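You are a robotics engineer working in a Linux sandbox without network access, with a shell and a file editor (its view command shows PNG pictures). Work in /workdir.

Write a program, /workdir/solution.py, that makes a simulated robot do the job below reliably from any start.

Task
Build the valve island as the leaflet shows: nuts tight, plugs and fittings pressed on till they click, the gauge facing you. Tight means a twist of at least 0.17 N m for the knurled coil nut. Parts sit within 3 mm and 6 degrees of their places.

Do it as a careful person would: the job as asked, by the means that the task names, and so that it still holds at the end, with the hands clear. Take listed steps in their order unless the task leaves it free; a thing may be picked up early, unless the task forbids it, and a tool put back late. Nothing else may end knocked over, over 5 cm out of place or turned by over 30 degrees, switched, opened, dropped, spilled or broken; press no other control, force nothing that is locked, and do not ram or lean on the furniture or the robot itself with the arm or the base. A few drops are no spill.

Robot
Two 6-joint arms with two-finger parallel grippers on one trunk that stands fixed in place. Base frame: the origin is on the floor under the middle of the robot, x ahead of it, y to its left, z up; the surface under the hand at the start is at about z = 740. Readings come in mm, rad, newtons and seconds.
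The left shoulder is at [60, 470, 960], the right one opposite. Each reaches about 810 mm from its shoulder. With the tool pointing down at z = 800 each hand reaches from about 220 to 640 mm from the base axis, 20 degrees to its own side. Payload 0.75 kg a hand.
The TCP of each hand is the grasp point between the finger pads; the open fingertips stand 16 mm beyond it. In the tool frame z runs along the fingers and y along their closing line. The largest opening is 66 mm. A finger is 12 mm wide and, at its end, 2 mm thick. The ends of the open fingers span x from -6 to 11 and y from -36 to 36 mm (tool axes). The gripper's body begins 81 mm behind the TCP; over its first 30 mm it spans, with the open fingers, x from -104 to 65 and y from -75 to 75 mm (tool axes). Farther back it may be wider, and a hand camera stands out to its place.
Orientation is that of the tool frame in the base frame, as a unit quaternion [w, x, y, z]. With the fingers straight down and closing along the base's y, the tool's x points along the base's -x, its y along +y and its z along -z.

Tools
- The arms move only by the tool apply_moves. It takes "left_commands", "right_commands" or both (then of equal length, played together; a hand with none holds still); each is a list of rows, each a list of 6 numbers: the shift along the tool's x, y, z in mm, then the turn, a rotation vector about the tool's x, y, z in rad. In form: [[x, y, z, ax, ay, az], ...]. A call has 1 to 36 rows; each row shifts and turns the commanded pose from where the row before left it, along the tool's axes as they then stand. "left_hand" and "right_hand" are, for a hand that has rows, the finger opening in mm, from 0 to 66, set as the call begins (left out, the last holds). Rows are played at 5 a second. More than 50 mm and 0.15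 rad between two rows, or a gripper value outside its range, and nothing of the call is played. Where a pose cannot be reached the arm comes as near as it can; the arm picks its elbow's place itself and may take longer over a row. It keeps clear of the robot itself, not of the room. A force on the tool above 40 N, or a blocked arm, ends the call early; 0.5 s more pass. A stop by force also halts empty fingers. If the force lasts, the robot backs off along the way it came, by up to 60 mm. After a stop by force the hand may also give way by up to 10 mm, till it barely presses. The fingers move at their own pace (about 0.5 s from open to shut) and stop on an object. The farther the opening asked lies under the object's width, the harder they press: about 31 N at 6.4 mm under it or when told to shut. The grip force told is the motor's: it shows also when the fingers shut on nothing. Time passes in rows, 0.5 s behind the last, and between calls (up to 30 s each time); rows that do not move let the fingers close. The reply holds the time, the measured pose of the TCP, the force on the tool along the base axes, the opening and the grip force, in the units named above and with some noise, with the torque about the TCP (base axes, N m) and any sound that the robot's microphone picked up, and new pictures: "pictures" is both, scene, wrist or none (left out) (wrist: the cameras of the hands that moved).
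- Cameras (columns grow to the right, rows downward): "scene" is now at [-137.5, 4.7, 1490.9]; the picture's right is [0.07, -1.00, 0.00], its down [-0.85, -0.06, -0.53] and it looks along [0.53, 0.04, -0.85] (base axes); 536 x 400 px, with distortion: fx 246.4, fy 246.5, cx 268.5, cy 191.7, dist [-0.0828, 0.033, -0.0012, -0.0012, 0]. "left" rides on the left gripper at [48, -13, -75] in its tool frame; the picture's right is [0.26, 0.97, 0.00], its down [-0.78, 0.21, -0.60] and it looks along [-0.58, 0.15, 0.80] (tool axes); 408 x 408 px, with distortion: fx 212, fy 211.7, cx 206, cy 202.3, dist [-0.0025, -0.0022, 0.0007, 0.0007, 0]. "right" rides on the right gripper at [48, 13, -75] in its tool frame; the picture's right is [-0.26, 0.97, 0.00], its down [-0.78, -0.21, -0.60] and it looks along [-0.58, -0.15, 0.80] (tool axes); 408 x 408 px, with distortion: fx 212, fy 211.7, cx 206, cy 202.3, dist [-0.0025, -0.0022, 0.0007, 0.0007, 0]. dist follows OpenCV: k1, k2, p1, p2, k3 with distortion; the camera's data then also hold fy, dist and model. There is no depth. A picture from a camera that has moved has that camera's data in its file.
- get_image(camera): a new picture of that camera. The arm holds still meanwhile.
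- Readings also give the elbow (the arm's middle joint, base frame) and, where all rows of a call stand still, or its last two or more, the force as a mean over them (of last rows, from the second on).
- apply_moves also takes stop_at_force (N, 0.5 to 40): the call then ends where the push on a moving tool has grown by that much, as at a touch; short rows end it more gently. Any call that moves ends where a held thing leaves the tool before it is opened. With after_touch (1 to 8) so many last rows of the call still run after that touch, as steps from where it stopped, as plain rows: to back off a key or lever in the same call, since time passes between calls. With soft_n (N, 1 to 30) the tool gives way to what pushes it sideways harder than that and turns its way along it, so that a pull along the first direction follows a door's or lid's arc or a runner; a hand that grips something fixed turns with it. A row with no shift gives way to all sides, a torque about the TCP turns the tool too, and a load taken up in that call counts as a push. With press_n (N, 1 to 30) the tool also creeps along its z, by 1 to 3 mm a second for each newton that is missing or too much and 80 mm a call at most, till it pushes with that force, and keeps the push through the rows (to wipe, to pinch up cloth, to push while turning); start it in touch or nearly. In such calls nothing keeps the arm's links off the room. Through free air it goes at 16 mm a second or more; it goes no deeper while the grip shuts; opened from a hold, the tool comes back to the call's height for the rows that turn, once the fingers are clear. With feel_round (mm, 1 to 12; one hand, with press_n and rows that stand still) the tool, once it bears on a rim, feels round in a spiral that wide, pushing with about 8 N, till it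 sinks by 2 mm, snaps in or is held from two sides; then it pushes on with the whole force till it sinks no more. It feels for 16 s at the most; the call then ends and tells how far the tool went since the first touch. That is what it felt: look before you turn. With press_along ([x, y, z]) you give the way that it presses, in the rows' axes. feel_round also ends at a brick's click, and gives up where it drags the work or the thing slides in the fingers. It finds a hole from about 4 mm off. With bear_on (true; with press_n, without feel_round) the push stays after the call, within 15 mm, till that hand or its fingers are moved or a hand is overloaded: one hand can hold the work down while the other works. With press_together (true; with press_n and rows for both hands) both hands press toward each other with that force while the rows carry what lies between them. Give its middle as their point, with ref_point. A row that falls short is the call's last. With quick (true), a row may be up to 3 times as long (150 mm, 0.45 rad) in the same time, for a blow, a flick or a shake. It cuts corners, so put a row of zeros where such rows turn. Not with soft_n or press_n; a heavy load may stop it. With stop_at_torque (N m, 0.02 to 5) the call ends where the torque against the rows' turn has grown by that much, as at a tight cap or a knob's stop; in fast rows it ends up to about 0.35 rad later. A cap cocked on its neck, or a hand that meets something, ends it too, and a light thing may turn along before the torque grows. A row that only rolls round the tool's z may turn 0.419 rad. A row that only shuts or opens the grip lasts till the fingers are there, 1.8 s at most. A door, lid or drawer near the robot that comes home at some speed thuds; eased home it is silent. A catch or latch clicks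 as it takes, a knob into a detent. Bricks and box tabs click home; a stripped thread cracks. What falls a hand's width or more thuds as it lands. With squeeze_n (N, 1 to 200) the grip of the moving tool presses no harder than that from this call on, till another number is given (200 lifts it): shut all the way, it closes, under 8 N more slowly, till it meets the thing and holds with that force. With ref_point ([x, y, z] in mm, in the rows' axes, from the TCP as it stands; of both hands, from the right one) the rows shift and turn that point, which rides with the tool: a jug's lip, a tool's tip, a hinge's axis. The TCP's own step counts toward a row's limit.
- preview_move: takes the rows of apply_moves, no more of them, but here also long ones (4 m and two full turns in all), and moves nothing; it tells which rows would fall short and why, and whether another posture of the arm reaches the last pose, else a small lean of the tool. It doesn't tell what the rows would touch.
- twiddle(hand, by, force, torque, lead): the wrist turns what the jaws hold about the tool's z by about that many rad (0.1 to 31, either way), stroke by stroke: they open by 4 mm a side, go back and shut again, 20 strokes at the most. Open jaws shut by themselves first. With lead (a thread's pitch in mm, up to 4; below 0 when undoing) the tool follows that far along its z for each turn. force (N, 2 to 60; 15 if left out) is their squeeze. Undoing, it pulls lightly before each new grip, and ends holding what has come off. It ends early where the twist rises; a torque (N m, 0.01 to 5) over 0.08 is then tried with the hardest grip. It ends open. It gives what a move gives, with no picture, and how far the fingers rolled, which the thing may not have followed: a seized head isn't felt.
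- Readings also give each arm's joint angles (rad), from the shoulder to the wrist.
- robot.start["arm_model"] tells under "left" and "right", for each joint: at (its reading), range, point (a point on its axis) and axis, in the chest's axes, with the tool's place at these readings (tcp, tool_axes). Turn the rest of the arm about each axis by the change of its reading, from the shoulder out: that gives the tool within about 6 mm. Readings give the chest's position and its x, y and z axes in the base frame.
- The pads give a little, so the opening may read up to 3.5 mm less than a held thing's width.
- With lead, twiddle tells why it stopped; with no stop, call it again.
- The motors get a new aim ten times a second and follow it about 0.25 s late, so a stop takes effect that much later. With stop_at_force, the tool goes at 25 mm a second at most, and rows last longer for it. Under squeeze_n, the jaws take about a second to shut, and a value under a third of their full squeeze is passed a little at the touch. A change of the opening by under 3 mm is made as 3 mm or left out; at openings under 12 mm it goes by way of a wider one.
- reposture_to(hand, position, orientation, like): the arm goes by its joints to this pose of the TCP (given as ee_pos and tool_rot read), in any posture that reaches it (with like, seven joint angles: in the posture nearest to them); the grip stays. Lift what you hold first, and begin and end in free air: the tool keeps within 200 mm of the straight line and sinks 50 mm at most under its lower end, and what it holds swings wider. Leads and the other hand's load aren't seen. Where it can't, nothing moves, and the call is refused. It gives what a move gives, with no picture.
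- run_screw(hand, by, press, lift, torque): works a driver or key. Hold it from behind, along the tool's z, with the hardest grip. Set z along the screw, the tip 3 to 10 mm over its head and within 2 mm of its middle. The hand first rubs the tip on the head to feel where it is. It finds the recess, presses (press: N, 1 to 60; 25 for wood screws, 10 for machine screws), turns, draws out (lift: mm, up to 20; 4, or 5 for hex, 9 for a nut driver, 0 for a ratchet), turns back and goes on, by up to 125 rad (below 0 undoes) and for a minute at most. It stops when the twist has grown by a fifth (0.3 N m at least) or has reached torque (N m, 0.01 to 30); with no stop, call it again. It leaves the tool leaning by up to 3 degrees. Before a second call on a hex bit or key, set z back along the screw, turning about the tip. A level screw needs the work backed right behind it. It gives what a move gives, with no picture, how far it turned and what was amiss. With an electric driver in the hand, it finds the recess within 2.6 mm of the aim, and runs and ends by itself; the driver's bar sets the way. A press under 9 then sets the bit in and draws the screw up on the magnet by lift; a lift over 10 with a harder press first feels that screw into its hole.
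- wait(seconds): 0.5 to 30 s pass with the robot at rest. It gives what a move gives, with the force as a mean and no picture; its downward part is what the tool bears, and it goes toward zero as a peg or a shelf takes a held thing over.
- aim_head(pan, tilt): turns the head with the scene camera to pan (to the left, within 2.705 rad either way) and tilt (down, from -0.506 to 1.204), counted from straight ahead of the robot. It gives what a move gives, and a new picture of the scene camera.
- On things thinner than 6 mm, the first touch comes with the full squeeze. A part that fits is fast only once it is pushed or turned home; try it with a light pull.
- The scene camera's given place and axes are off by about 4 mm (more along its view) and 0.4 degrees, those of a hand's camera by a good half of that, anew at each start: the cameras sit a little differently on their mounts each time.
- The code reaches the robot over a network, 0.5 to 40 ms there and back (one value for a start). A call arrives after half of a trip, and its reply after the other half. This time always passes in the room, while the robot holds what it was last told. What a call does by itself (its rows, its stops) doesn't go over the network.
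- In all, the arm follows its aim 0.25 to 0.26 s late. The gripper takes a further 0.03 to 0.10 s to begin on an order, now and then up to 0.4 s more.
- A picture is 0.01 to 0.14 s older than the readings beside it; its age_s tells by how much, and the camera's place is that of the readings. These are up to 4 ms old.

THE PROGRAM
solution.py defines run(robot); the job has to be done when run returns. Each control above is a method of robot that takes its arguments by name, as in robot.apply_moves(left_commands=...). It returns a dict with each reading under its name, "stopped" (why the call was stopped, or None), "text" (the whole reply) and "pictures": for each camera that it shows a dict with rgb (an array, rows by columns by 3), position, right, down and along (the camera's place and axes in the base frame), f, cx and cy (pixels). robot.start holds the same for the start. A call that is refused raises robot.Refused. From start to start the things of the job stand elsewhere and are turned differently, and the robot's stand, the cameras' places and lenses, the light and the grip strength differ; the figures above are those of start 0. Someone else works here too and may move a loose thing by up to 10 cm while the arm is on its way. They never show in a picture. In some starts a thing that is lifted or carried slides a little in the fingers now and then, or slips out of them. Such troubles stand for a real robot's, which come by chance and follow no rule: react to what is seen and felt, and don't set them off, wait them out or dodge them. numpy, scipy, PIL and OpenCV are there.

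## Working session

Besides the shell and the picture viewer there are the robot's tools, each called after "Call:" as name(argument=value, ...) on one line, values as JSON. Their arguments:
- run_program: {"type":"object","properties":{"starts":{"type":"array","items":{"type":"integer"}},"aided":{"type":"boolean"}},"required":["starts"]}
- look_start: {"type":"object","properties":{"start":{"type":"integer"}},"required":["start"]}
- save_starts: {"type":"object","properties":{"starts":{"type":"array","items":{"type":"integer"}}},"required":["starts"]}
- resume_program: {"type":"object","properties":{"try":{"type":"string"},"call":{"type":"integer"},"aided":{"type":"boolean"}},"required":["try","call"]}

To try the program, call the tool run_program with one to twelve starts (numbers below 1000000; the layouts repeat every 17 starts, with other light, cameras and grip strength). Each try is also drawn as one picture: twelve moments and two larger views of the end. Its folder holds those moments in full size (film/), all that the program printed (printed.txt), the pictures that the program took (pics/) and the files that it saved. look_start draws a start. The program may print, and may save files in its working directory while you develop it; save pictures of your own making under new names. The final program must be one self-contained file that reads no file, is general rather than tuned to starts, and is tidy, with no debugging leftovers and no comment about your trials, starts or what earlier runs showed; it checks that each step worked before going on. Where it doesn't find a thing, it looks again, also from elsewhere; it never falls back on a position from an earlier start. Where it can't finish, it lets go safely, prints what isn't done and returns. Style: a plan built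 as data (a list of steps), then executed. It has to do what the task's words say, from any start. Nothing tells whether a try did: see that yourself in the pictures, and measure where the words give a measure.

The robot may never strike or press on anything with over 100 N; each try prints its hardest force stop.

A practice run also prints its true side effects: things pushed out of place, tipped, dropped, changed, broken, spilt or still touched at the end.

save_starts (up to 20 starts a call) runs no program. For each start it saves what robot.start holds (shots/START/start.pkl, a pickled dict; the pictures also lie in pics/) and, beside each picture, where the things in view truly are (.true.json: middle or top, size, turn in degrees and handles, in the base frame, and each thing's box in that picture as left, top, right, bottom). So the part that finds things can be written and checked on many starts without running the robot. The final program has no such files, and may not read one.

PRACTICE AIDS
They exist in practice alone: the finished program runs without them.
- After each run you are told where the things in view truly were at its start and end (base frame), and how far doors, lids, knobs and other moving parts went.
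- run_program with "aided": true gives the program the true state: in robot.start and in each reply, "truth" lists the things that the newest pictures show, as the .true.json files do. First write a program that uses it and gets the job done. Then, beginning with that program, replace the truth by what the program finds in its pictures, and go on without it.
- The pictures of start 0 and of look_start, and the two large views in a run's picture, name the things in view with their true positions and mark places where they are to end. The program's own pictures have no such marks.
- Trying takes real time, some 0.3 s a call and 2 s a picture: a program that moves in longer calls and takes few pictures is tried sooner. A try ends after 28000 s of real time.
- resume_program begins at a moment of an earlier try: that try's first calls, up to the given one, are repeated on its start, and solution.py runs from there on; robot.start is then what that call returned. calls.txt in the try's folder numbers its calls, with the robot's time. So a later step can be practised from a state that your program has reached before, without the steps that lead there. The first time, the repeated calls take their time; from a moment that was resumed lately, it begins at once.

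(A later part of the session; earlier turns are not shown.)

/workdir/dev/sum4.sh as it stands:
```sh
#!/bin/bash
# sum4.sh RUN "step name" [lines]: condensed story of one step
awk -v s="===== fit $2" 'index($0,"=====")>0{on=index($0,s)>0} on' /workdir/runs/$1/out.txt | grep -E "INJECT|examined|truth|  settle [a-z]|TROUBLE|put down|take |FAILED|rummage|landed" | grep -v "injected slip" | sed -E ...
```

Call:
run_program(starts=[1,2,4,9,10,12,14,16], aided=true)

```text
start 1: the program ran to its end; ended at 3895 s after 1989 calls; force stops 0; side effects: none; picture: runs/034_start1/film.png
truly, at the start (base frame, mm): blue valve middle [479.0, 92.0, 753.0], turned -80.0 degrees; solenoid coil middle [474.0, 220.0, 755.0], turned -80.0 degrees; green valve middle [445.0, 284.0, 753.0], turned -108.0 degrees; solenoid coil middle [658.0, 199.0, 755.0], turned -123.0 degrees; red valve middle [363.0, 74.0, 753.0], turned -112.0 degrees; solenoid coil middle [565.0, 182.0, 755.0], turned -72.0 degrees; knurled coil nut middle [472.0, -158.0, 748.0], turned 124.0 degrees; coil plug middle [407.0, -117.0, 754.0], turned -52.0 degrees; knurled coil nut middle [432.0, -252.0, 748.0], turned 54.0 degrees; coil plug middle [483.0, -305.0, 754.0], turned -85.0 degrees; knurled coil nut middle [407.0, -354.0, 748.0], turned 116.0 degrees; coil plug middle [517.0, -249.0, 754.0], turned -80.0 degrees; bronze silencer middle [599.0, -267.0, 770.0], turned -69.0 degrees; bronze silencer middle [624.0, -332.0, 770.0], turned -69.0 degrees; stem elbow middle [654.0, -253.0, 765.0], turned -69.0 degrees; pressure gauge middle [676.0, -313.0, 778.0], turned -69.0 degrees
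truly, at the end (base frame, mm): blue valve middle [577.0, 2.0, 781.0], turned -90.0 degrees; solenoid coil middle [576.0, -52.0, 809.0], turned -90.0 degrees; green valve middle [577.0, -53.0, 781.0], turned -90.0 degrees; solenoid coil middle [576.0, -107.0, 809.0], turned -91.0 degrees; red valve middle [577.0, -107.0, 781.0], turned -90.0 degrees; solenoid coil middle [575.0, 3.0, 809.0], turned -89.0 degrees; knurled coil nut middle [418.0, -116.0, 748.0], turned -8.0 degrees; coil plug middle [553.0, -52.0, 819.0], turned -89.0 degrees; knurled coil nut middle [591.0, 3.0, 840.0], turned -47.0 degrees; coil plug middle [553.0, 2.0, 819.0], turned -89.0 degrees; knurled coil nut middle [591.0, -52.0, 840.0], turned -173.0 degrees; coil plug middle [553.0, -107.0, 819.0], turned -90.0 degrees; bronze silencer middle [555.0, 53.0, 791.0], turned 60.0 degrees; bronze silencer middle [599.0, 53.0, 791.0], turned -110.0 degrees; stem elbow middle [551.0, -164.0, 786.0], turned -89.0 degrees; pressure gauge middle [603.0, -157.0, 800.0], turned -90.0 degrees
FAILED red nut fit red nut: no nut is to be seen
The valve island is built.

start 2: the program ran to its end; ended at 2555 s after 1499 calls; force stops 0; side effects: none; picture: runs/034_start2/film.png
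truly, at the start (base frame, mm): blue valve middle [419.0, 15.0, 753.0], turned -58.0 degrees; solenoid coil middle [527.0, 276.0, 755.0], turned -90.0 degrees; green valve middle [389.0, 201.0, 753.0], turned -118.0 degrees; solenoid coil middle [605.0, 221.0, 755.0], turned -75.0 degrees; red valve middle [516.0, 142.0, 753.0], turned -86.0 degrees; solenoid coil middle [632.0, 133.0, 755.0], turned -102.0 degrees; knurled coil nut middle [394.0, -216.0, 748.0], turned 88.0 degrees; coil plug middle [486.0, -152.0, 754.0], turned -125.0 degrees; knurled coil nut middle [403.0, -320.0, 748.0], turned 118.0 degrees; coil plug middle [555.0, -302.0, 754.0], turned -80.0 degrees; knurled coil nut middle [475.0, -272.0, 748.0], turned 98.0 degrees; coil plug middle [468.0, -365.0, 754.0], turned -104.0 degrees; bronze silencer middle [612.0, -246.0, 770.0], turned -89.0 degrees; bronze silencer middle [613.0, -316.0, 770.0], turned -89.0 degrees; stem elbow middle [668.0, -252.0, 765.0], turned -89.0 degrees; pressure gauge middle [669.0, -315.0, 778.0], turned -89.0 degrees
truly, at the end (base frame, mm): blue valve middle [577.0, 3.0, 781.0], turned -90.0 degrees; solenoid coil middle [576.0, -52.0, 809.0], turned -91.0 degrees; green valve middle [577.0, -52.0, 781.0], turned -90.0 degrees; solenoid coil middle [576.0, 3.0, 809.0], turned -89.0 degrees; red valve middle [577.0, -107.0, 781.0], turned -91.0 degrees; solenoid coil middle [576.0, -107.0, 809.0], turned -90.0 degrees; knurled coil nut middle [591.0, 3.0, 840.0], turned -21.0 degrees; coil plug middle [553.0, 2.0, 819.0], turned -89.0 degrees; knurled coil nut middle [591.0, -107.0, 840.0], turned 100.0 degrees; coil plug middle [553.0, -107.0, 819.0], turned -90.0 degrees; knurled coil nut middle [591.0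, -53.0, 840.0], turned 169.0 degrees; coil plug middle [553.0, -52.0, 819.0], turned -90.0 degrees; bronze silencer middle [599.0, 53.0, 791.0], turned 13.0 degrees; bronze silencer middle [555.0, 52.0, 791.0], turned 163.0 degrees; stem elbow middle [551.0, -164.0, 786.0], turned -90.0 degrees; pressure gauge middle [603.0, -157.0, 800.0], turned -89.0 degrees
The valve island is built.

start 4: the program ran to its end; ended at 3161 s after 1658 calls; force stops 0; side effects: none; picture: runs/034_start4/film.png
truly, at the start (base frame, mm): blue valve middle [374.0, 10.0, 753.0], turned -128.0 degrees; solenoid coil middle [591.0, 266.0, 755.0], turned -89.0 degrees; green valve middle [503.0, 253.0, 753.0], turned -68.0 degrees; solenoid coil middle [508.0, 173.0, 755.0], turned -102.0 degrees; red valve middle [455.0, 107.0, 753.0], turned -123.0 degrees; solenoid coil middle [623.0, 109.0, 755.0], turned -96.0 degrees; knurled coil nut middle [418.0, -127.0, 748.0], turned 110.0 degrees; coil plug middle [491.0, -116.0, 754.0], turned -75.0 degrees; knurled coil nut middle [331.0, -194.0, 748.0], turned 72.0 degrees; coil plug middle [431.0, -287.0, 754.0], turned -97.0 degrees; knurled coil nut middle [434.0, -229.0, 748.0], turned 86.0 degrees; coil plug middle [469.0, -334.0, 754.0], turned -104.0 degrees; bronze silencer middle [593.0, -284.0, 770.0], turned -76.0 degrees; bronze silencer middle [610.0, -352.0, 770.0], turned -76.0 degrees; stem elbow middle [649.0, -277.0, 765.0], turned -76.0 degrees; pressure gauge middle [664.0, -338.0, 778.0], turned -76.0 degrees
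truly, at the end (base frame, mm): blue valve middle [577.0, 3.0, 781.0], turned -89.0 degrees; solenoid coil middle [576.0, 3.0, 809.0], turned -90.0 degrees; green valve middle [577.0, -52.0, 781.0], turned -90.0 degrees; solenoid coil middle [575.0, -53.0, 809.0], turned -90.0 degrees; red valve middle [577.0, -107.0, 781.0], turned -91.0 degrees; solenoid coil middle [611.0, 132.0, 754.0], turned 54.0 degrees; knurled coil nut middle [591.0, -52.0, 840.0], turned -15.0 degrees; coil plug middle [553.0, -53.0, 819.0], turned -90.0 degrees; knurled coil nut middle [591.0, -107.0, 840.0], turned -135.0 degrees; coil plug middle [546.0, -262.0, 756.0], turned 173.0 degrees; knurled coil nut middle [591.0, 3.0, 840.0], turned 164.0 degrees; coil plug middle [553.0, 3.0, 819.0], turned -89.0 degrees; bronze silencer middle [555.0, 52.0, 791.0], turned -171.0 degrees; bronze silencer middle [599.0, 52.0, 791.0], turned -62.0 degrees; stem elbow middle [551.0, -164.0, 786.0], turned -89.0 degrees; pressure gauge middle [603.0, -157.0, 800.0], turned -90.0 degrees
FAILED red coil fit red coil: no hand can bring the coil to its place
The valve island is built.

start 9: the program ran to its end; ended at 3614 s after 1928 calls; force stops 0; side effects: none; picture: runs/034_start9/film.png
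truly, at the start (base frame, mm): blue valve middle [503.0, 101.0, 753.0], turned -129.0 degrees; solenoid coil middle [578.0, 281.0, 755.0], turned -88.0 degrees; green valve middle [449.0, 271.0, 753.0], turned -99.0 degrees; solenoid coil middle [595.0, 210.0, 755.0], turned -98.0 degrees; red valve middle [398.0, 83.0, 753.0], turned -100.0 degrees; solenoid coil middle [596.0, 143.0, 755.0], turned -87.0 degrees; knurled coil nut middle [369.0, -194.0, 748.0], turned 90.0 degrees; coil plug middle [426.0, -195.0, 754.0], turned -111.0 degrees; knurled coil nut middle [425.0, -276.0, 748.0], turned 99.0 degrees; coil plug middle [502.0, -287.0, 754.0], turned -98.0 degrees; knurled coil nut middle [415.0, -334.0, 748.0], turned 92.0 degrees; coil plug middle [549.0, -338.0, 754.0], turned -78.0 degrees; bronze silencer middle [626.0, -264.0, 770.0], turned -99.0 degrees; bronze silencer middle [615.0, -333.0, 770.0], turned -99.0 degrees; stem elbow middle [680.0, -280.0, 765.0], turned -99.0 degrees; pressure gauge middle [670.0, -342.0, 778.0], turned -99.0 degrees
truly, at the end (base frame, mm): blue valve middle [577.0, 2.0, 781.0], turned -90.0 degrees; solenoid coil middle [576.0, -52.0, 809.0], turned -90.0 degrees; green valve middle [577.0, -52.0, 781.0], turned -89.0 degrees; solenoid coil middle [576.0, -108.0, 809.0], turned -89.0 degrees; red valve middle [577.0, -108.0, 781.0], turned -90.0 degrees; solenoid coil middle [575.0, 3.0, 809.0], turned -90.0 degrees; knurled coil nut middle [591.0, 3.0, 840.0], turned -13.0 degrees; coil plug middle [553.0, -108.0, 819.0], turned -89.0 degrees; knurled coil nut middle [591.0, -52.0, 840.0], turned -17.0 degrees; coil plug middle [553.0, 3.0, 819.0], turned -89.0 degrees; knurled coil nut middle [591.0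, -107.0, 840.0], turned 155.0 degrees; coil plug middle [553.0, -52.0, 819.0], turned -90.0 degrees; bronze silencer middle [599.0, 53.0, 791.0], turned -125.0 degrees; bronze silencer middle [555.0, 53.0, 791.0], turned -42.0 degrees; stem elbow middle [551.0, -164.0, 786.0], turned -88.0 degrees; pressure gauge middle [603.0, -157.0, 800.0], turned -90.0 degrees
The valve island is built.

start 10: the program ran to its end; ended at 2753 s after 1514 calls; force stops 0; side effects: none; picture: runs/034_start10/film.png
truly, at the start (base frame, mm): blue valve middle [480.0, 66.0, 753.0], turned -90.0 degrees; solenoid coil middle [647.0, 250.0, 755.0], turned -115.0 degrees; green valve middle [443.0, 274.0, 753.0], turned -81.0 degrees; solenoid coil middle [636.0, 185.0, 755.0], turned -73.0 degrees; red valve middle [381.0, 144.0, 753.0], turned -73.0 degrees; solenoid coil middle [533.0, 135.0, 755.0], turned -111.0 degrees; knurled coil nut middle [457.0, -147.0, 748.0], turned 101.0 degrees; coil plug middle [517.0, -222.0, 754.0], turned -60.0 degrees; knurled coil nut middle [375.0, -177.0, 748.0], turned 85.0 degrees; coil plug middle [437.0, -264.0, 754.0], turned -68.0 degrees; knurled coil nut middle [385.0, -301.0, 748.0], turned 106.0 degrees; coil plug middle [461.0, -321.0, 754.0], turned -95.0 degrees; bronze silencer middle [606.0, -263.0, 770.0], turned -60.0 degrees; bronze silencer middle [641.0, -324.0, 770.0], turned -60.0 degrees; stem elbow middle [658.0, -241.0, 765.0], turned -60.0 degrees; pressure gauge middle [689.0, -296.0, 778.0], turned -60.0 degrees
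truly, at the end (base frame, mm): blue valve middle [577.0, 3.0, 781.0], turned -90.0 degrees; solenoid coil middle [576.0, -107.0, 809.0], turned -90.0 degrees; green valve middle [577.0, -52.0, 781.0], turned -90.0 degrees; solenoid coil middle [576.0, 3.0, 809.0], turned -91.0 degrees; red valve middle [577.0, -107.0, 781.0], turned -90.0 degrees; solenoid coil middle [576.0, -52.0, 809.0], turned -90.0 degrees; knurled coil nut middle [591.0, 3.0, 840.0], turned 169.0 degrees; coil plug middle [553.0, -52.0, 819.0], turned -90.0 degrees; knurled coil nut middle [591.0, -107.0, 840.0], turned 26.0 degrees; coil plug middle [554.0, -107.0, 819.0], turned -89.0 degrees; knurled coil nut middle [591.0, -52.0, 840.0], turned -172.0 degrees; coil plug middle [553.0, 3.0, 819.0], turned -90.0 degrees; bronze silencer middle [599.0, 53.0, 791.0], turned 121.0 degrees; bronze silencer middle [555.0, 53.0, 791.0], turned 25.0 degrees; stem elbow middle [551.0, -164.0, 786.0], turned -91.0 degrees; pressure gauge middle [603.0, -157.0, 800.0], turned -90.0 degrees
The valve island is built.

start 12: the program ran to its end; ended at 3951 s after 1979 calls; force stops 0; side effects: none; picture: runs/034_start12/film.png
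truly, at the start (base frame, mm): blue valve middle [427.0, 125.0, 753.0], turned -123.0 degrees; solenoid coil middle [588.0, 290.0, 755.0], turned -103.0 degrees; green valve middle [408.0, 252.0, 753.0], turned -122.0 degrees; solenoid coil middle [516.0, 142.0, 755.0], turned -97.0 degrees; red valve middle [503.0, 202.0, 753.0], turned -116.0 degrees; solenoid coil middle [596.0, 132.0, 755.0], turned -90.0 degrees; knurled coil nut middle [443.0, -189.0, 748.0], turned 67.0 degrees; coil plug middle [431.0, -108.0, 754.0], turned -82.0 degrees; knurled coil nut middle [385.0, -254.0, 748.0], turned 102.0 degrees; coil plug middle [517.0, -275.0, 754.0], turned -116.0 degrees; knurled coil nut middle [445.0, -281.0, 748.0], turned 88.0 degrees; coil plug middle [482.0, -355.0, 754.0], turned -89.0 degrees; bronze silencer middle [629.0, -264.0, 770.0], turned -99.0 degrees; bronze silencer middle [618.0, -333.0, 770.0], turned -99.0 degrees; stem elbow middle [683.0, -279.0, 765.0], turned -99.0 degrees; pressure gauge middle [674.0, -342.0, 778.0], turned -99.0 degrees
truly, at the end (base frame, mm): blue valve middle [577.0, 3.0, 781.0], turned -90.0 degrees; solenoid coil middle [576.0, 2.0, 809.0], turned -91.0 degrees; green valve middle [577.0, -53.0, 781.0], turned -90.0 degrees; solenoid coil middle [502.0, 88.0, 754.0], turned -72.0 degrees; red valve middle [461.0, 114.0, 754.0], turned -9.0 degrees; solenoid coil middle [576.0, -52.0, 809.0], turned -90.0 degrees; knurled coil nut middle [407.0, -158.0, 748.0], turned 79.0 degrees; coil plug middle [553.0, -52.0, 819.0], turned -90.0 degrees; knurled coil nut middle [591.0, -53.0, 840.0], turned 173.0 degrees; coil plug middle [553.0, 3.0, 819.0], turned -90.0 degrees; knurled coil nut middle [591.0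, 3.0, 840.0], turned 166.0 degrees; coil plug middle [482.0, -355.0, 754.0], turned -89.0 degrees; bronze silencer middle [555.0, 53.0, 791.0], turned -27.0 degrees; bronze silencer middle [599.0, 52.0, 791.0], turned 139.0 degrees; stem elbow middle [551.0, -164.0, 786.0], turned -89.0 degrees; pressure gauge middle [603.0, -158.0, 800.0], turned -90.0 degrees
FAILED red valve fit red valve: no hand can bring the red valve to its place
The valve island is built.

start 14: the program ran to its end; ended at 3262 s after 1772 calls; force stops 0; side effects: none; picture: runs/034_start14/film.png
truly, at the start (base frame, mm): blue valve middle [418.0, 67.0, 753.0], turned -52.0 degrees; solenoid coil middle [587.0, 266.0, 755.0], turned -87.0 degrees; green valve middle [367.0, 199.0, 753.0], turned -87.0 degrees; solenoid coil middle [628.0, 196.0, 755.0], turned -103.0 degrees; red valve middle [486.0, 139.0, 753.0], turned -99.0 degrees; solenoid coil middle [626.0, 115.0, 755.0], turned -111.0 degrees; knurled coil nut middle [356.0, -133.0, 748.0], turned 94.0 degrees; coil plug middle [492.0, -215.0, 754.0], turned -95.0 degrees; knurled coil nut middle [475.0, -260.0, 748.0], turned 93.0 degrees; coil plug middle [465.0, -318.0, 754.0], turned -90.0 degrees; knurled coil nut middle [398.0, -270.0, 748.0], turned 108.0 degrees; coil plug middle [524.0, -298.0, 754.0], turned -74.0 degrees; bronze silencer middle [604.0, -240.0, 770.0], turned -82.0 degrees; bronze silencer middle [614.0, -309.0, 770.0], turned -82.0 degrees; stem elbow middle [660.0, -239.0, 765.0], turned -82.0 degrees; pressure gauge middle [669.0, -301.0, 778.0], turned -82.0 degrees
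truly, at the end (base frame, mm): blue valve middle [577.0, 3.0, 781.0], turned -90.0 degrees; solenoid coil middle [576.0, 3.0, 809.0], turned -90.0 degrees; green valve middle [577.0, -52.0, 781.0], turned -90.0 degrees; solenoid coil middle [576.0, -107.0, 809.0], turned -92.0 degrees; red valve middle [577.0, -107.0, 781.0], turned -90.0 degrees; solenoid coil middle [576.0, -52.0, 809.0], turned -90.0 degrees; knurled coil nut middle [591.0, 3.0, 840.0], turned -28.0 degrees; coil plug middle [553.0, -107.0, 819.0], turned -91.0 degrees; knurled coil nut middle [591.0, -107.0, 840.0], turned 80.0 degrees; coil plug middle [553.0, 3.0, 819.0], turned -89.0 degrees; knurled coil nut middle [591.0, -52.0, 840.0], turned -14.0 degrees; coil plug middle [553.0, -52.0, 819.0], turned -89.0 degrees; bronze silencer middle [599.0, 53.0, 791.0], turned -82.0 degrees; bronze silencer middle [555.0, 53.0, 791.0], turned -148.0 degrees; stem elbow middle [551.0, -164.0, 786.0], turned -91.0 degrees; pressure gauge middle [603.0, -157.0, 800.0], turned -91.0 degrees
The valve island is built.

start 16: the program ran to its end; ended at 3233 s after 1651 calls; force stops 0; side effects: none; picture: runs/034_start16/film.png
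truly, at the start (base frame, mm): blue valve middle [418.0, 32.0, 753.0], turned -106.0 degrees; solenoid coil middle [572.0, 283.0, 755.0], turned -88.0 degrees; green valve middle [358.0, 162.0, 753.0], turned -107.0 degrees; solenoid coil middle [617.0, 207.0, 755.0], turned -107.0 degrees; red valve middle [499.0, 143.0, 753.0], turned -98.0 degrees; solenoid coil middle [592.0, 113.0, 755.0], turned -97.0 degrees; knurled coil nut middle [405.0, -194.0, 748.0], turned 72.0 degrees; coil plug middle [498.0, -260.0, 754.0], turned -90.0 degrees; knurled coil nut middle [408.0, -246.0, 748.0], turned 123.0 degrees; coil plug middle [525.0, -315.0, 754.0], turned -112.0 degrees; knurled coil nut middle [382.0, -330.0, 748.0], turned 98.0 degrees; coil plug middle [521.0, -373.0, 754.0], turned -78.0 degrees; bronze silencer middle [592.0, -265.0, 770.0], turned -66.0 degrees; bronze silencer middle [621.0, -329.0, 770.0], turned -66.0 degrees; stem elbow middle [646.0, -248.0, 765.0], turned -66.0 degrees; pressure gauge middle [672.0, -306.0, 778.0], turned -66.0 degrees
truly, at the end (base frame, mm): blue valve middle [577.0, 3.0, 781.0], turned -90.0 degrees; solenoid coil middle [576.0, -52.0, 809.0], turned -89.0 degrees; green valve middle [577.0, -52.0, 781.0], turned -90.0 degrees; solenoid coil middle [575.0, -108.0, 809.0], turned -90.0 degrees; red valve middle [577.0, -107.0, 781.0], turned -90.0 degrees; solenoid coil middle [575.0, 3.0, 809.0], turned -90.0 degrees; knurled coil nut middle [591.0, -52.0, 840.0], turned 138.0 degrees; coil plug middle [483.0, -55.0, 753.0], turned 62.0 degrees; knurled coil nut middle [591.0, 2.0, 840.0], turned -159.0 degrees; coil plug middle [553.0, -108.0, 819.0], turned -91.0 degrees; knurled coil nut middle [591.0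, -108.0, 840.0], turned -28.0 degrees; coil plug middle [553.0, -53.0, 819.0], turned -90.0 degrees; bronze silencer middle [599.0, 53.0, 791.0], turned -98.0 degrees; bronze silencer middle [555.0, 53.0, 791.0], turned -133.0 degrees; stem elbow middle [551.0, -164.0, 786.0], turned -89.0 degrees; pressure gauge middle [603.0, -158.0, 800.0], turned -90.0 degrees
The valve island is built.
```

```bash
cd /workdir; dev/sum4.sh 034_start1 "red nut" 30; echo; dev/sum4.sh 034_start4 "red coil" 30; echo; dev/sum4.sh 034_start12 "red valve" 30; echo; dev/sum4.sh 034_start16 "blue plug" 30; grep -c shove runs/034_*/out.txt; grep -c "INJECT" runs/034_*/out.txt
```

```text
p158 rummage nut [ 580 -326 856 ] 0.0 None
p158 rummage nut [ 604 -374 856 ] 0.0 None
p158 rummage nut [ 524 -113 856 ] 0.0 None
p158 rummage nut [616 50 852 ] 0.0 None
p158 TROUBLE no nut is to be seen
p165 rummage nut [ 572 -310 856 ] 0.0 (([ 559, -317, 857]), 105)
p165 rummage nut [ 600 -386 812 ] 0.3 (([ 618, -373, 815]), 121)
p165 rummage nut [488 38 856 ] 0.0 None
p165 rummage nut [516 14 856 ] 0.0 None
p165 TROUBLE no nut is to be seen
p172 rummage nut [ 568 -318 856 ] 0.0 None
p172 rummage nut [ 572 -258 856 ] 0.0 None
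p172 rummage nut [564 42 856 ] 0.0 None
p172 rummage nut [508 -13 856 ] 0.14 (([518, -19, 856]), 70)
p172 TROUBLE no nut is to be seen
p179 rummage nut [ 576 -314 856 ] 0.0 None
p179 rummage nut [ 604 -370 840 ] 0.23 (([ 609 , -369, 831]), 118)
p179 rummage nut [584 -5.2 844 ] 1.0 (([587, 4.98, 839 ]), 1)
p183 rummage nut [591 0.98 832 ] 0.25 (([587, 5.74, 835]), 145)
p183 rummage nut [563 -7.02 856 ] 0.2 (([577, 2.15, 853]), 41)
p183 settle nut 0.2 [(-19, 0.18, False), (-77, 0.09, False)]
p183 examined nut 0.18 (([576 , 2.45, 853]), ([ 0.61, -0.15, 0.78]), 13)
p183 truth knurled coil nut [591, 3.0, 840] tilt 0 heading 43
p183 TROUBLE no nut is to be seen
p190 rummage nut [ 568 -306 856 ] 0.0 None
p190 rummage nut [ 576 -362 848 ] 0.26 (([ 573, -357, 847]), 120)
p190 rummage nut [504 6.8 856 ] 0.26 (([514, -6.89, 856 ]), 163)
p190 rummage nut [540 50 856 ] 0.26 (([514, -6.89, 856 ]), 163)
p190 TROUBLE no nut is to be seen
p197 rummage nut [ 584 -326 856 ] 0.0 None

p95 TROUBLE no hand can bring the coil to its place
p99 settle coil 0.83 [(685, 0.83, False), (141, 0.57, True_), (132, 0.56, True_)]
p99 examined coil 0.83 (([607, 133, 753]), ([ 0.01, 1. , -0.02]), 52)
p99 truth solenoid coil [611, 132, 754] tilt 90 heading 144
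p99 TROUBLE no hand can bring the coil to its place
p103 settle coil 0.83 [(691, 0.83, False), (145, 0.57, True_), (128, 0.55, True_)]
p103 examined coil 0.83 (([607, 132 , 753]), ([ 0.01, 1. , -0.02]), 52)
p103 truth solenoid coil [611, 132, 754] tilt 90 heading 144
p103 TROUBLE no hand can bring the coil to its place
p107 settle coil 0.84 [(696, 0.84, False), (166, 0.57, True_), (144, 0.56, True_)]
p107 examined coil 0.84 (([607, 133 , 753]), ([ 0.01, 1. , -0.02]), 52)
p107 truth solenoid coil [611, 132, 754] tilt 90 heading 144
p107 TROUBLE no hand can bring the coil to its place
p111 settle coil 0.83 [(686, 0.83, False), (135, 0.57, True_), (114, 0.53, True_)]
p111 examined coil 0.83 (([607, 132 , 753 ]), ([ 0.01, 1. , -0.02]), 52)
p111 truth solenoid coil [611, 132, 754] tilt 90 heading 144
p111 TROUBLE no hand can bring the coil to its place
p115 settle coil 0.83 [(682, 0.83, False), (129, 0.57, True_), (121, 0.54, True_)]
p115 examined coil 0.83 (([607, 132, 753 ]), ([ 0.01, 1. , -0.02]), 52)
p115 truth solenoid coil [611, 132, 754] tilt 90 heading 144
p115 TROUBLE no hand can bring the coil to its place
p119 settle coil 0.84 [(699, 0.84, False), (113, 0.52, True_), (100, 0.51, True_)]
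p119 examined coil 0.84 (([607, 132, 753]), ([ 0.01, 1. , -0.02]), 52)
p119 truth solenoid coil [611, 132, 754] tilt 90 heading 144
p119 TROUBLE no hand can bring the coil to its place
p123 settle coil 0.84 [(690, 0.84, False), (139, 0.54, True_), (97, 0.45, False)]
p123 examined coil 0.84 (([607, 132, 753]), ([ 0.01, 1. , -0.02]), 52)
p123 truth solenoid coil [611, 132, 754] tilt 90 heading 144
p123 TROUBLE no hand can bring the coil to its place
p127 settle coil 0.83 [(686, 0.83, False), (188, 0.59, True_), (126, 0.55, True_)]

p59 take red valve left 10 [518 188 738] [-5. 0. 17] False
p61 put down red valve [413 33 740] 10
p61 INJECT drop red valve 8 19 [458 88 816]
p68 rummage red valve [ 751 -208 804 ] 0.05 (([ 737, -196, 808]), 135)
p68 rummage red valve [ 715 -208 808 ] 0.05 (([ 729, -202, 812]), 55)
p68 rummage red valve [472 135 752 ] 0.96 (([480, 117, 757]), 147)
p72 settle red valve 0.95 [(862, 0.95, False), (773, 0.95, False), (641, 0.87, False)]
p72 examined red valve 0.95 (([480, 116 , 757]), ([-0. , 0.53, 0.85]), -50)
p72 truth red valve [477, 126, 758] tilt 33 heading -50
p72 TROUBLE no hand can bring the red valve to its place
p76 settle coil 0.88 [(699, 0.88, False), (229, 0.61, False), (220, 0.65, False)]
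p76 examined coil 0.88 (([521, 134 , 754]), ([ 0.01, -0. , 1. ]), -8)
p76 truth solenoid coil [518, 143, 755] tilt 0 heading -9.0
p80 settle red valve 0.94 [(858, 0.95, False), (769, 0.94, False), (635, 0.86, False)]
p80 examined red valve 0.95 (([480, 116, 757]), ([-0. , 0.53, 0.85]), -50)
p80 truth red valve [477, 126, 758] tilt 33 heading -50
p80 TROUBLE no hand can bring the red valve to its place
p84 settle red valve 0.94 [(841, 0.94, False), (748, 0.92, False), (605, 0.86, False)]
p84 examined red valve 0.94 (([480 , 116, 757]), ([-0. , 0.53, 0.85]), -50)
p84 truth red valve [477, 126, 758] tilt 33 heading -50
p84 TROUBLE no hand can bring the red valve to its place
p88 settle coil 0.88 [(735, 0.88, False), (267, 0.65, False), (257, 0.66, True_)]
p88 examined coil 0.88 (([521, 134, 754]), ([ 0., -0., 1.]), -9)
p88 truth solenoid coil [518, 143, 755] tilt 0 heading -9.0
p92 settle red valve 0.94 [(837, 0.94, False), (755, 0.93, False), (603, 0.86, False)]
p92 examined red valve 0.94 (([480, 116 , 757]), ([-0.01, 0.53, 0.85]), -50)
p92 truth red valve [477, 126, 758] tilt 33 heading -50
p92 TROUBLE no hand can bring the red valve to its place
p96 settle coil 0.88 [(715, 0.88, False), (272, 0.67, True_), (250, 0.65, False)]
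p96 examined coil 0.88 (([521, 134, 754]), ([ 0. , -0.01, 1. ]), -9)

p144 take plug right 6.2 [ 503 -257 739] [ 0. 0. 17] True
p146 INJECT drop plug 8 26 [ 461 -179 806]
p152 settle plug 0.8 [(310, 0.8, False), (224, 0.79, True), (216, 0.77, True_)]
p152 examined plug 0.8 (([ 569, -218, 750]), ([ 0.01, 1. , -0.01]), -43)
p152 truth coil plug [568, -220, 751] tilt 90 heading 146
p152 take plug right 4.2 [ 530 -313 739] [ 0. 0. 17] True
runs/034_start1/out.txt:0
runs/034_start10/out.txt:0
runs/034_start12/out.txt:0
runs/034_start14/out.txt:0
runs/034_start16/out.txt:0
runs/034_start2/out.txt:0
runs/034_start4/out.txt:0
runs/034_start9/out.txt:0
runs/034_start1/out.txt:14
runs/034_start10/out.txt:16
runs/034_start12/out.txt:13
runs/034_start14/out.txt:15
runs/034_start16/out.txt:16
runs/034_start2/out.txt:16
runs/034_start4/out.txt:14
runs/034_start9/out.txt:16
```

```bash
cd /workdir && awk 'index($0,"=====")>0{on=index($0,"plug")>0} on' runs/034_start16/out.txt | grep -E "=====|INJECT|examined|truth|TROUBLE|put down|take |FAILED|inspect|heard|low|lost" | sed -E 's/array//g; s/np.float64//g; s/ +/ /g' | cut -c1-200 | head -90; grep -n -E "heard" runs/034_start16/calls.txt | tail -30 | cut -c1-200
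```

```text
[829 p144 t1393 c110] ===== fit blue plug
[829 p144 t1393 c111] take plug right 6.2 [ 503.75 -257.68 739.68] [ 0. 0. 17.] True
[842 p146 t1413 c111] INJECT drop plug 8 26 [ 461.67 -179.52 806.22]
[844 p146 t1415 c111] TROUBLE injected slip
[844 p146 t1415 c111] lost plug
[871 p152 t1466 c115] lost plug
[871 p152 t1466 c118] examined plug 0.8 (([ 569.14, -218.41, 750.25]), ([ 0.01, 1. , -0.01]), -43)
[871 p152 t1466 c118] truth coil plug [568.0, -220.0, 751.0] tilt 90 heading 146.0
[871 p152 t1466 c118] take plug right 4.2 [ 530.12 -313.66 739.56] [ 0. 0. 17.] True
[889 p156 t1494 c120] low [-1.48 0.82 9.18] [0.1 0.29] 0 0 [10.4 15.7 -4.9] 20.7 []
[890 p156 t1496 c120] low [0.17 0.88 4.5 ] [ 0.69 -0.04] 0 0 [ -8.6 -12.5 1.2] 20.7 []
[891 p156 t1499 c120] low [0.25 0.67 1.48] [ 0.69 -0.04] 0 0 [ -8.1 -13.3 2.2] 20.7 []
[892 p156 t1501 c120] low [0.2 0.73 1.29] [ 0.69 -0.04] 1 8 [5.2 9.4 4.2] 20.7 []
[893 p156 t1504 c120] low [0.76 0.71 1.23] [ 0.69 -0.04] 2 11 [-11.7 -10. 15.8] 20.7 []
[894 p156 t1506 c120] >> apply_moves None ['heard: snap']
[894 p156 t1506 c120] low [0.41 0.33 0.26] [ 0.69 -0.04] 3 14 [ -8.1 -10. 15.8] 20.7 ['heard: snap']
[897 p156 t1510 c120] lost plug
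[899 p157 t1512 c121] inspect blue plug 0.88 137 [ 0.86 0.69 -0.25 0.72 -1.42 -0.11]
[899 p157 t1512 c121] ===== fit green plug
[899 p157 t1512 c121] take plug right 11.7 [ 526.53 -369.74 739.7 ] [ 0. 0. 17.] False
[910 p159 t1527 c122] put down plug [346.68 -16.68 740.05] 10.6
[913 p159 t1532 c122] INJECT drop plug 9 19 [ 422.96 -135.81 762.7 ]
[915 p159 t1534 c122] TROUBLE injected slip
[915 p159 t1534 c122] lost plug
[942 p165 t1586 c127] lost plug
[942 p165 t1586 c131] examined plug 0.88 (([ 452.2 , -199.72, 751.95]), ([ 0.03, -0.01, 1. ]), 68)
[942 p165 t1586 c131] truth coil plug [451.0, -202.0, 754.0] tilt 0 heading 68.0
[942 p165 t1586 c132] take plug right 2.4 [ 454.2 -195.04 737.76] [ 0. 0. 17.] True
[961 p169 t1622 c133] low [-0.07 -0.52 10.69] [-0.21 0.07] 0 0 [ 9.8 9.6 -3.3] 20.7 []
[962 p169 t1625 c134] low [0.04 1.04 5.77] [-0.18 0.28] 0 0 [-8.8 -8.9 1.8] 20.7 []
[963 p169 t1627 c134] low [-0.23 -0.95 0.69] [-0.2 -0.14] 0 0 [-7.6 -9.6 2. ] 20.7 []
[964 p169 t1630 c134] low [ 0.29 -0.75 -0.24] [-0.2 -0.14] 1 8 [7. 7.4 5.5] 20.7 []
[965 p169 t1633 c134] low [ 0.76 -0.81 -0.41] [-0.2 -0.14] 2 11 [-6.5 -7.1 14. ] 20.7 []
[966 p169 t1635 c134] >> apply_moves None ['heard: snap']
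[966 p169 t1635 c134] low [ 0.39 -1.3 -1.14] [-0.2 -0.14] 3 14 [-6.9 -6.7 17. ] 20.7 ['heard: snap']
[969 p169 t1639 c134] lost plug
[971 p170 t1640 c134] inspect green plug 0.9 127 [ 0.07 0.22 -1.56 0.73 -0.63 0.05]
[971 p170 t1640 c134] ===== fit red plug
[971 p170 t1640 c137] take plug right 30.6 [ 582.34 -211.11 750.38] [ 0. 0. 14.] False
[981 p172 t1655 c138] put down plug [424.7 14.32 750.9 ] 26.3
[984 p172 t1659 c138] INJECT drop plug 7 15 [440.65 -41.34 829.64]
[986 p172 t1661 c138] TROUBLE injected slip
[986 p172 t1661 c138] lost plug
[1052 p186 t1833 c267] lost plug
[1052 p186 t1833 c330] examined plug 0.38 (([541.04, 4.21, 780.17]), ([-0.06, -0.99, 0.14]), 0)
[1052 p186 t1833 c330] truth coil plug [553.0, -53.0, 819.0] tilt 0 heading 0.0
[1052 p186 t1833 c330] TROUBLE no plug is to be seen
[1077 p192 t1910 c340] lost plug
[1077 p192 t1910 c407] examined plug 0.6 (([706.49, -79.18, 767.68]), ([0.95, 0.03, 0.32]), -100)
[1077 p192 t1910 c407] truth coil plug [553.0, -53.0, 819.0] tilt 0 heading 0.0
[1077 p192 t1910 c407] TROUBLE no plug is to be seen
[1126 p202 t2063 c615] TROUBLE no plug is to be seen
[1171 p212 t2198 c832] TROUBLE no plug is to be seen
[1236 p226 t2394 c993] lost plug
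[1236 p226 t2394 c1084] examined plug 0.85 (([554.97, 4.8 , 818.61]), ([0.01, 0.01, 1. ]), 0)
[1236 p226 t2394 c1084] truth coil plug [553.0, 3.0, 819.0] tilt 0 heading -1.0
[1236 p226 t2394 c1085] take plug left 13.1 [559.82 4.95 804.34] [ 0. 0. 17.] False
[1247 p228 t2445 c1086] >> apply_moves None ['heard: pop']
[1247 p228 t2445 c1086] put down plug [444.54 31.22 740.05] 10.8
[1277 p233 t2503 c1089] lost plug
[1277 p233 t2503 c1093] examined plug 0.85 (([438.66, 30.66, 752.76]), ([0.01, 0.02, 1. ]), 16)
[1277 p233 t2503 c1093] truth coil plug [436.0, 29.0, 754.0] tilt 0 heading 16.0
[1277 p233 t2503 c1094] take plug right 0.9 [443.28 32.31 738.5 ] [ 0. 0. 17.] True
[1297 p237 t2535 c1095] low [ 0.1 -0.03 10.27] [-0.59 0.81] 0 0 [-2.3 -2.4 1.4] 20.7 ['heard: pop']
[1298 p237 t2538 c1095] low [-0.58 0.43 5.83] [-0.63 0.82] 0 0 [-8.8 -7.4 0.5] 20.7 ['heard: pop']
[1299 p237 t2540 c1095] low [ 0.44 -0.04 0.68] [-0.39 0.65] 0 0 [-8.5 -8. 1.3] 20.7 ['heard: pop']
[1300 p237 t2543 c1095] low [0.53 0.17 0.48] [-0.39 0.65] 1 8 [7.1 6.1 4.7] 20.7 ['heard: pop']
[1301 p237 t2546 c1095] low [0.79 0.26 0.27] [-0.39 0.65] 2 11 [-5. -4. 13.] 20.7 ['heard: pop']
[1302 p237 t2548 c1095] >> apply_moves None ['heard: snap']
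[1302 p237 t2548 c1095] low [ 0.54 0.57 -0.74] [-0.39 0.65] 0 14 [-6.7 -6.7 16.2] 20.7 ['heard: pop', 'heard: snap']
[1305 p237 t2552 c1095] lost plug
[1307 p238 t2553 c1096] inspect red plug 0.92 141 [-0.52 0.17 0. 0.05 -0.89 -0.93]
```

```bash
cd /workdir && cat tmp/v.py; awk 'index($0,"=====")>0{on=index($0,"fit red plug")>0} on' runs/034_start16/out.txt | grep -v "register" | sed -E 's/array//g; s/np.float64//g; s/ +/ /g' | cut -c1-170 | sed -n 1,60p
```

```text
exec(open('/workdir/dev/rv.py').read())
ims=[]
for a in sys.argv[1:]:
    run,ns=a.split(':')
    for n in ns.split(','):
        d=load(run)[int(n)];im=d['pic']['rgb'][...,::-1]
        im=(im[::-1,::-1] if d['arm']!='scene' else cv2.resize(im[40:240,168:368],(408,408),interpolation=cv2.INTER_CUBIC)).copy()
        cv2.putText(im,f'{run} {n}',(3,14),0,0.5,(255,0,0),1);ims.append(im)
cv2.imwrite('/workdir/tmp/o.png',sheet(ims,3))
[971 p170 t1640 c134] ===== fit red plug
[971 p170 t1640 c134] STEP fit red plug 0
[971 p170 t1640 c137] take plug right 30.6 [ 582.34 -211.11 750.38] [ 0. 0. 14.] False
[975 p171 t1648 c138] match plug 0.93 (([ 582.16, -211.04, 750.51]), -42, 90)
[979 p172 t1653 c138] miss [ 0.98 -0.09 -0.04]
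[980 p172 t1654 c138] shut 27.0 33.0
[981 p172 t1655 c138] put down plug [424.7 14.32 750.9 ] 26.3
[984 p172 t1659 c138] INJECT drop plug 7 15 [440.65 -41.34 829.64]
[986 p172 t1661 c138] trouble raised: injected slip
[986 p172 t1661 c138] TROUBLE injected slip
[986 p172 t1661 c138] lost plug
[988 p172 t1663 c138] STEP fit red plug 1
[996 p173 t1680 c138] settle [ 0.4 -0.9 0.4]
[997 p174 t1680 c141] match plug 0.41 (([471.66, -46.1 , 751.01]), -119, 90)
[1001 p174 t1695 c142] settle [-0.1 -0.5 -0.1]
[1002 p175 t1695 c144] match plug 0.52 (([479.81, -51.08, 740.07]), -118, 0)
[1013 p177 t1723 c148] match plug 0.65 (([488.05, -53.32, 750.88]), -118, 90)
[1016 p177 t1730 c148] settle [-0.4 -0.4 -0.1]
[1017 p178 t1730 c151] match plug 0.69 (([465.53, -42.91, 751. ]), -111, 90)
[1021 p179 t1738 c155] match plug 0.58 (([475.6 , -63.06, 751.24]), 129, 90)
[1025 p180 t1746 c158] match plug 0.55 (([465.18, -42.7 , 751.06]), -112, 90)
[1025 p180 t1746 c160] match plug 0.27 (([691.92, 92.38, 750.81]), 176, 90)
[1029 p181 t1754 c163] match plug 0.65 (([496.23, -55.45, 750.86]), -114, 90)
[1033 p182 t1763 c166] match plug 0.51 (([475.88, -63.49, 751.28]), 128, 90)
[1033 p182 t1763 c186] rummage plug [ 568.65 -309.9 856. ] 0.0 (([ 560.66, -308.09, 855.59]), 101)
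[1033 p182 t1763 c207] rummage plug [ 624.65 -217.9 856. ] 0.09 (([ 618.01, -230.99, 855.42]), 127)
[1033 p182 t1763 c236] rummage plug [532.41 -20.94 796. ] 0.51 (([528.88, -28.19, 796.12]), 126)
[1033 p182 t1763 c264] rummage plug [508.41 -36.94 836. ] 0.51 (([528.88, -28.19, 796.12]), 126)
[1052 p186 t1833 c267] lost plug
[1052 p186 t1833 c307] rummage plug [548.88 -16.19 784. ] 0.66 (([545.33, 4.95, 773.94]), 82)
[1052 p186 t1833 c326] rummage plug [552.88 -4.19 748. ] 0.66 (([545.33, 4.95, 773.94]), 82)
[1052 p186 t1833 c330] settle plug 0.66 [(110, (0.63), True), (70, (0.61), True), (66, (0.52), True)]
[1052 p186 t1833 c330] examined plug 0.38 (([541.04, 4.21, 780.17]), ([-0.06, -0.99, 0.14]), 0)
[1052 p186 t1833 c330] truth coil plug [553.0, -53.0, 819.0] tilt 0 heading 0.0
[1052 p186 t1833 c330] trouble raised: no plug is to be seen
[1052 p186 t1833 c330] TROUBLE no plug is to be seen
[1053 p186 t1865 c330] STEP fit red plug 2
[1061 p188 t1880 c334] match plug 0.52 (([470.1 , -44.71, 750.82]), -98, 90)
[1061 p188 t1880 c337] match plug 0.79 (([ 705.64, -111.35, 740. ]), 180, 0)
[1077 p192 t1910 c340] lost plug
[1077 p192 t1910 c374] rummage plug [714.34 -87.38 808. ] 0.47 (([709.39, -76.8 , 803.57]), 132)
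[1077 p192 t1910 c404] rummage plug [702.34 -87.38 772. ] 0.65 (([706.43, -80.22, 767.23]), 109)
[1077 p192 t1910 c407] settle plug 0.65 [(98, (0.6), False), (70, (0.55), False), (46, (0.5), False)]
[1077 p192 t1910 c407] examined plug 0.6 (([706.49, -79.18, 767.68]), ([0.95, 0.03, 0.32]), -100)
[1077 p192 t1910 c407] truth coil plug [553.0, -53.0, 819.0] tilt 0 heading 0.0
[1077 p192 t1910 c407] trouble raised: no plug is to be seen
[1077 p192 t1910 c407] TROUBLE no plug is to be seen
[1078 p192 t1942 c407] STEP fit red plug 3
[1086 p193 t1959 c408] settle [-0.3 -0.3 -0.7]
[1087 p194 t1959 c411] match plug 0.47 (([494.84, -49.46, 751.02]), -100, 90)
[1087 p194 t1959 c414] match plug 0.74 (([709.31, -7.45, 750.64]), -177, 90)
[1087 p194 t1959 c417] match plug 0.48 (([509.23, 404.76, 750.38]), -78, 90)
[1087 p194 t1959 c420] match plug 0.5 (([604.97, 408.99, 749.93]), -59, 90)
[1091 p195 t1974 c423] match plug 0.58 (([492.5 , -50.01, 751.07]), -101, 90)
[1091 p195 t1974 c426] match plug 0.51 (([492.82, 389.71, 768.32]), -46, 180)
[1091 p195 t1974 c429] match plug 0.6 (([589.03, 389.75, 769.09]), -91, 180)
[1091 p195 t1974 c432] match plug 0.6 (([676.37, 391.17, 752.26]), -88, 90)
[1095 p195 t1997 c432] settle [ 0.7 -0.2 -0.2]
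[1102 p197 t2007 c436] match plug 0.41 (([473.58, -60.84, 750.89]), -35, 90)
[1107 p198 t2022 c440] match plug 0.51 (([479.62, -50.48, 740.39]), -119, 0)
```

```bash
cd /workdir && grep -E "=====|INJECT|examined|truth|TROUBLE|put down|take |FAILED|lost|match" runs/034_start1/out.txt | awk 'index($0,"=====")>0{on=index($0,"nut")>0} on' | sed -E 's/array//g; s/np.float64//g; s/ +/ /g' | cut -c1-170 | sed -n 1,70p
```

```text
[665 p113 t1175 c119] ===== fit blue nut
[665 p113 t1175 c119] take nut right 3.2 [ 470.27 -156.32 739.33] [0. 0. 8.] True
[669 p114 t1181 c119] match nut 1.0 (([ 469.01, -155.76, 739.85]), 140, 0)
[679 p115 t1192 c119] INJECT drop nut 6 36 [ 443.14 -133.02 784.53]
[681 p115 t1194 c119] TROUBLE injected slip
[681 p115 t1194 c119] lost nut
[711 p122 t1240 c140] take nut right 3.3 [ 431.1 -250.56 739.55] [0. 0. 8.] True
[716 p123 t1270 c141] match nut 1.0 (([ 429.69, -250.87, 738.95]), 120, 0)
[736 p126 t1298 c141] lost nut
[738 p127 t1299 c141] ===== fit green nut
[771 p134 t1356 c161] take nut right 2.6 [ 407.25 -352.9 739.3 ] [0. 0. 8.] True
[775 p135 t1379 c161] match nut 0.96 (([ 405.96, -352.26, 739.82]), -70, 0)
[784 p136 t1388 c161] INJECT drop nut 3 35 [ 390.37 -337.68 761.02]
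[786 p136 t1390 c161] TROUBLE injected slip
[786 p136 t1390 c161] lost nut
[797 p138 t1408 c163] match nut 1.0 (([ 396.73, -345.21, 739.64]), 0, 0)
[814 p142 t1442 c164] lost nut
[814 p142 t1442 c166] examined nut 0.98 (([ 396.03, -344.99, 746.86]), ([-0.02, 0.01, 1. ]), 0)
[814 p142 t1442 c166] truth knurled coil nut [397.0, -346.0, 748.0] tilt 0 heading -154.0
[814 p142 t1442 c166] take nut right 2.7 [ 395.87 -344.94 739.06] [0. 0. 8.] True
[818 p143 t1448 c166] match nut 0.97 (([ 396.31, -344.05, 739.73]), -49, 1)
[829 p145 t1465 c167] put down nut [350. -20. 739.5] 12.8
[838 p146 t1478 c167] take nut right 2.4 [351.72 -18.72 739.5 ] [0. 0. 8.] True
[842 p147 t1482 c168] match nut 0.95 (([351.44, -18.34, 740.84]), 135, 0)
[861 p150 t1506 c169] lost nut
[863 p151 t1507 c169] ===== fit red nut
[894 p158 t1562 c183] TROUBLE no nut is to be seen
[926 p165 t1628 c213] TROUBLE no nut is to be seen
[959 p172 t1708 c238] TROUBLE no nut is to be seen
[1013 p183 t1862 c273] lost nut
[1013 p183 t1862 c310] examined nut 0.18 (([576.9 , 2.45, 853.44]), ([ 0.61, -0.15, 0.78]), 13)
[1013 p183 t1862 c310] truth knurled coil nut [591.0, 3.0, 840.0] tilt 0 heading 43.0
[1013 p183 t1862 c310] TROUBLE no nut is to be seen
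[1047 p190 t1957 c347] TROUBLE no nut is to be seen
[1081 p197 t2052 c374] TROUBLE no nut is to be seen
[1111 p204 t2122 c397] TROUBLE no nut is to be seen
[1143 p211 t2198 c420] TROUBLE no nut is to be seen
[1175 p218 t2274 c435] TROUBLE no nut is to be seen
[1208 p225 t2338 c470] TROUBLE no nut is to be seen
[1209 p225 t2370 c470] STEP FAILED red nut fit red nut: no nut is to be seen
```

```bash
cd /workdir && python tmp/v.py 034_start16:173,174,176,177 034_start1:115,116,117,118,152 && cat dev/rv.py
```

```text
exec(open('/workdir/dev/sv.py').read())
import os
QUIET=[False]
def note(*a):
    if not QUIET[0]: print(*a)
DEG=np.array([1,1,1,57.3,57.3,57.3])
KIND_OF={s.name:s.kind for s in leaflet()}
_c={}
def load(run):
    if run not in _c: _c[run]={v['n']:v for v in pickle.load(open(f'/workdir/runs/{run}/views.pkl','rb'))}
    return _c[run]
def restore(run,n):
    d=load(run)[n];v=View(d['pic'],d['pose'],[(finger_shape(round(d['opening'],1)),d['tool'])] if 'tool' in d else [])
    b=Bench(d['M'],[]);b.things=[Thing(*t) for t in d['things']]
    for k,p in d['fitted'].items(): b.build_in(k,KIND_OF[k],p)
    b.take_in(v)
    return d,v,b
def nearest(d,b):
    return min(b.things,key=lambda t:norm((t.middle-apply(d['tool'],PAD))[:2]))
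import re
def lines(run,pat):
    out=[]
    for l in open(f'/workdir/runs/{run}/out.txt'):
        m=re.match(r'\[(\d+) p(\d+) t\d+ c\d+\]\s+(.*)',l)
        if m and re.search(pat,m[3]): out.append((int(m[2]),m[3]))
    return out
STEPS={s.name:s for s in leaflet()}
def seat_of(b,name):
    s=STEPS[name];return b.pose@(b.fitted[s.base][0] if s.base else np.eye(4))@s.place
def reg(v,b,others=()):
    s=fit(v,b.island,b.pose,(3,3,3,1.5,1.5,1.5),[*v.hiding,*others],(7,5,4,3,2,2,2),frame(apply(v.pose,(0,0,130))))
    v.pose=b.pose@inv(s.pose)@v.pose
    return s
def state(run,step):
    st=pickle.load(open(f'/workdir/runs/{run}/state_{step.replace(" ","_")}.pkl','rb'));arms=[]
    for d in st['arms']:
        a=Arm.__new__(Arm);a.__dict__.update(d);arms.append(a)
    b=Bench(st['M'],st['missing']);b.bare=np.unpackbits(st['bare']).reshape(b.bare.shape).copy();b.things=[Thing(*t) for t in st['things']]
    for k,p in st['fitted'].items(): b.build_in(k,KIND_OF[k],p)
    return b,arms
```

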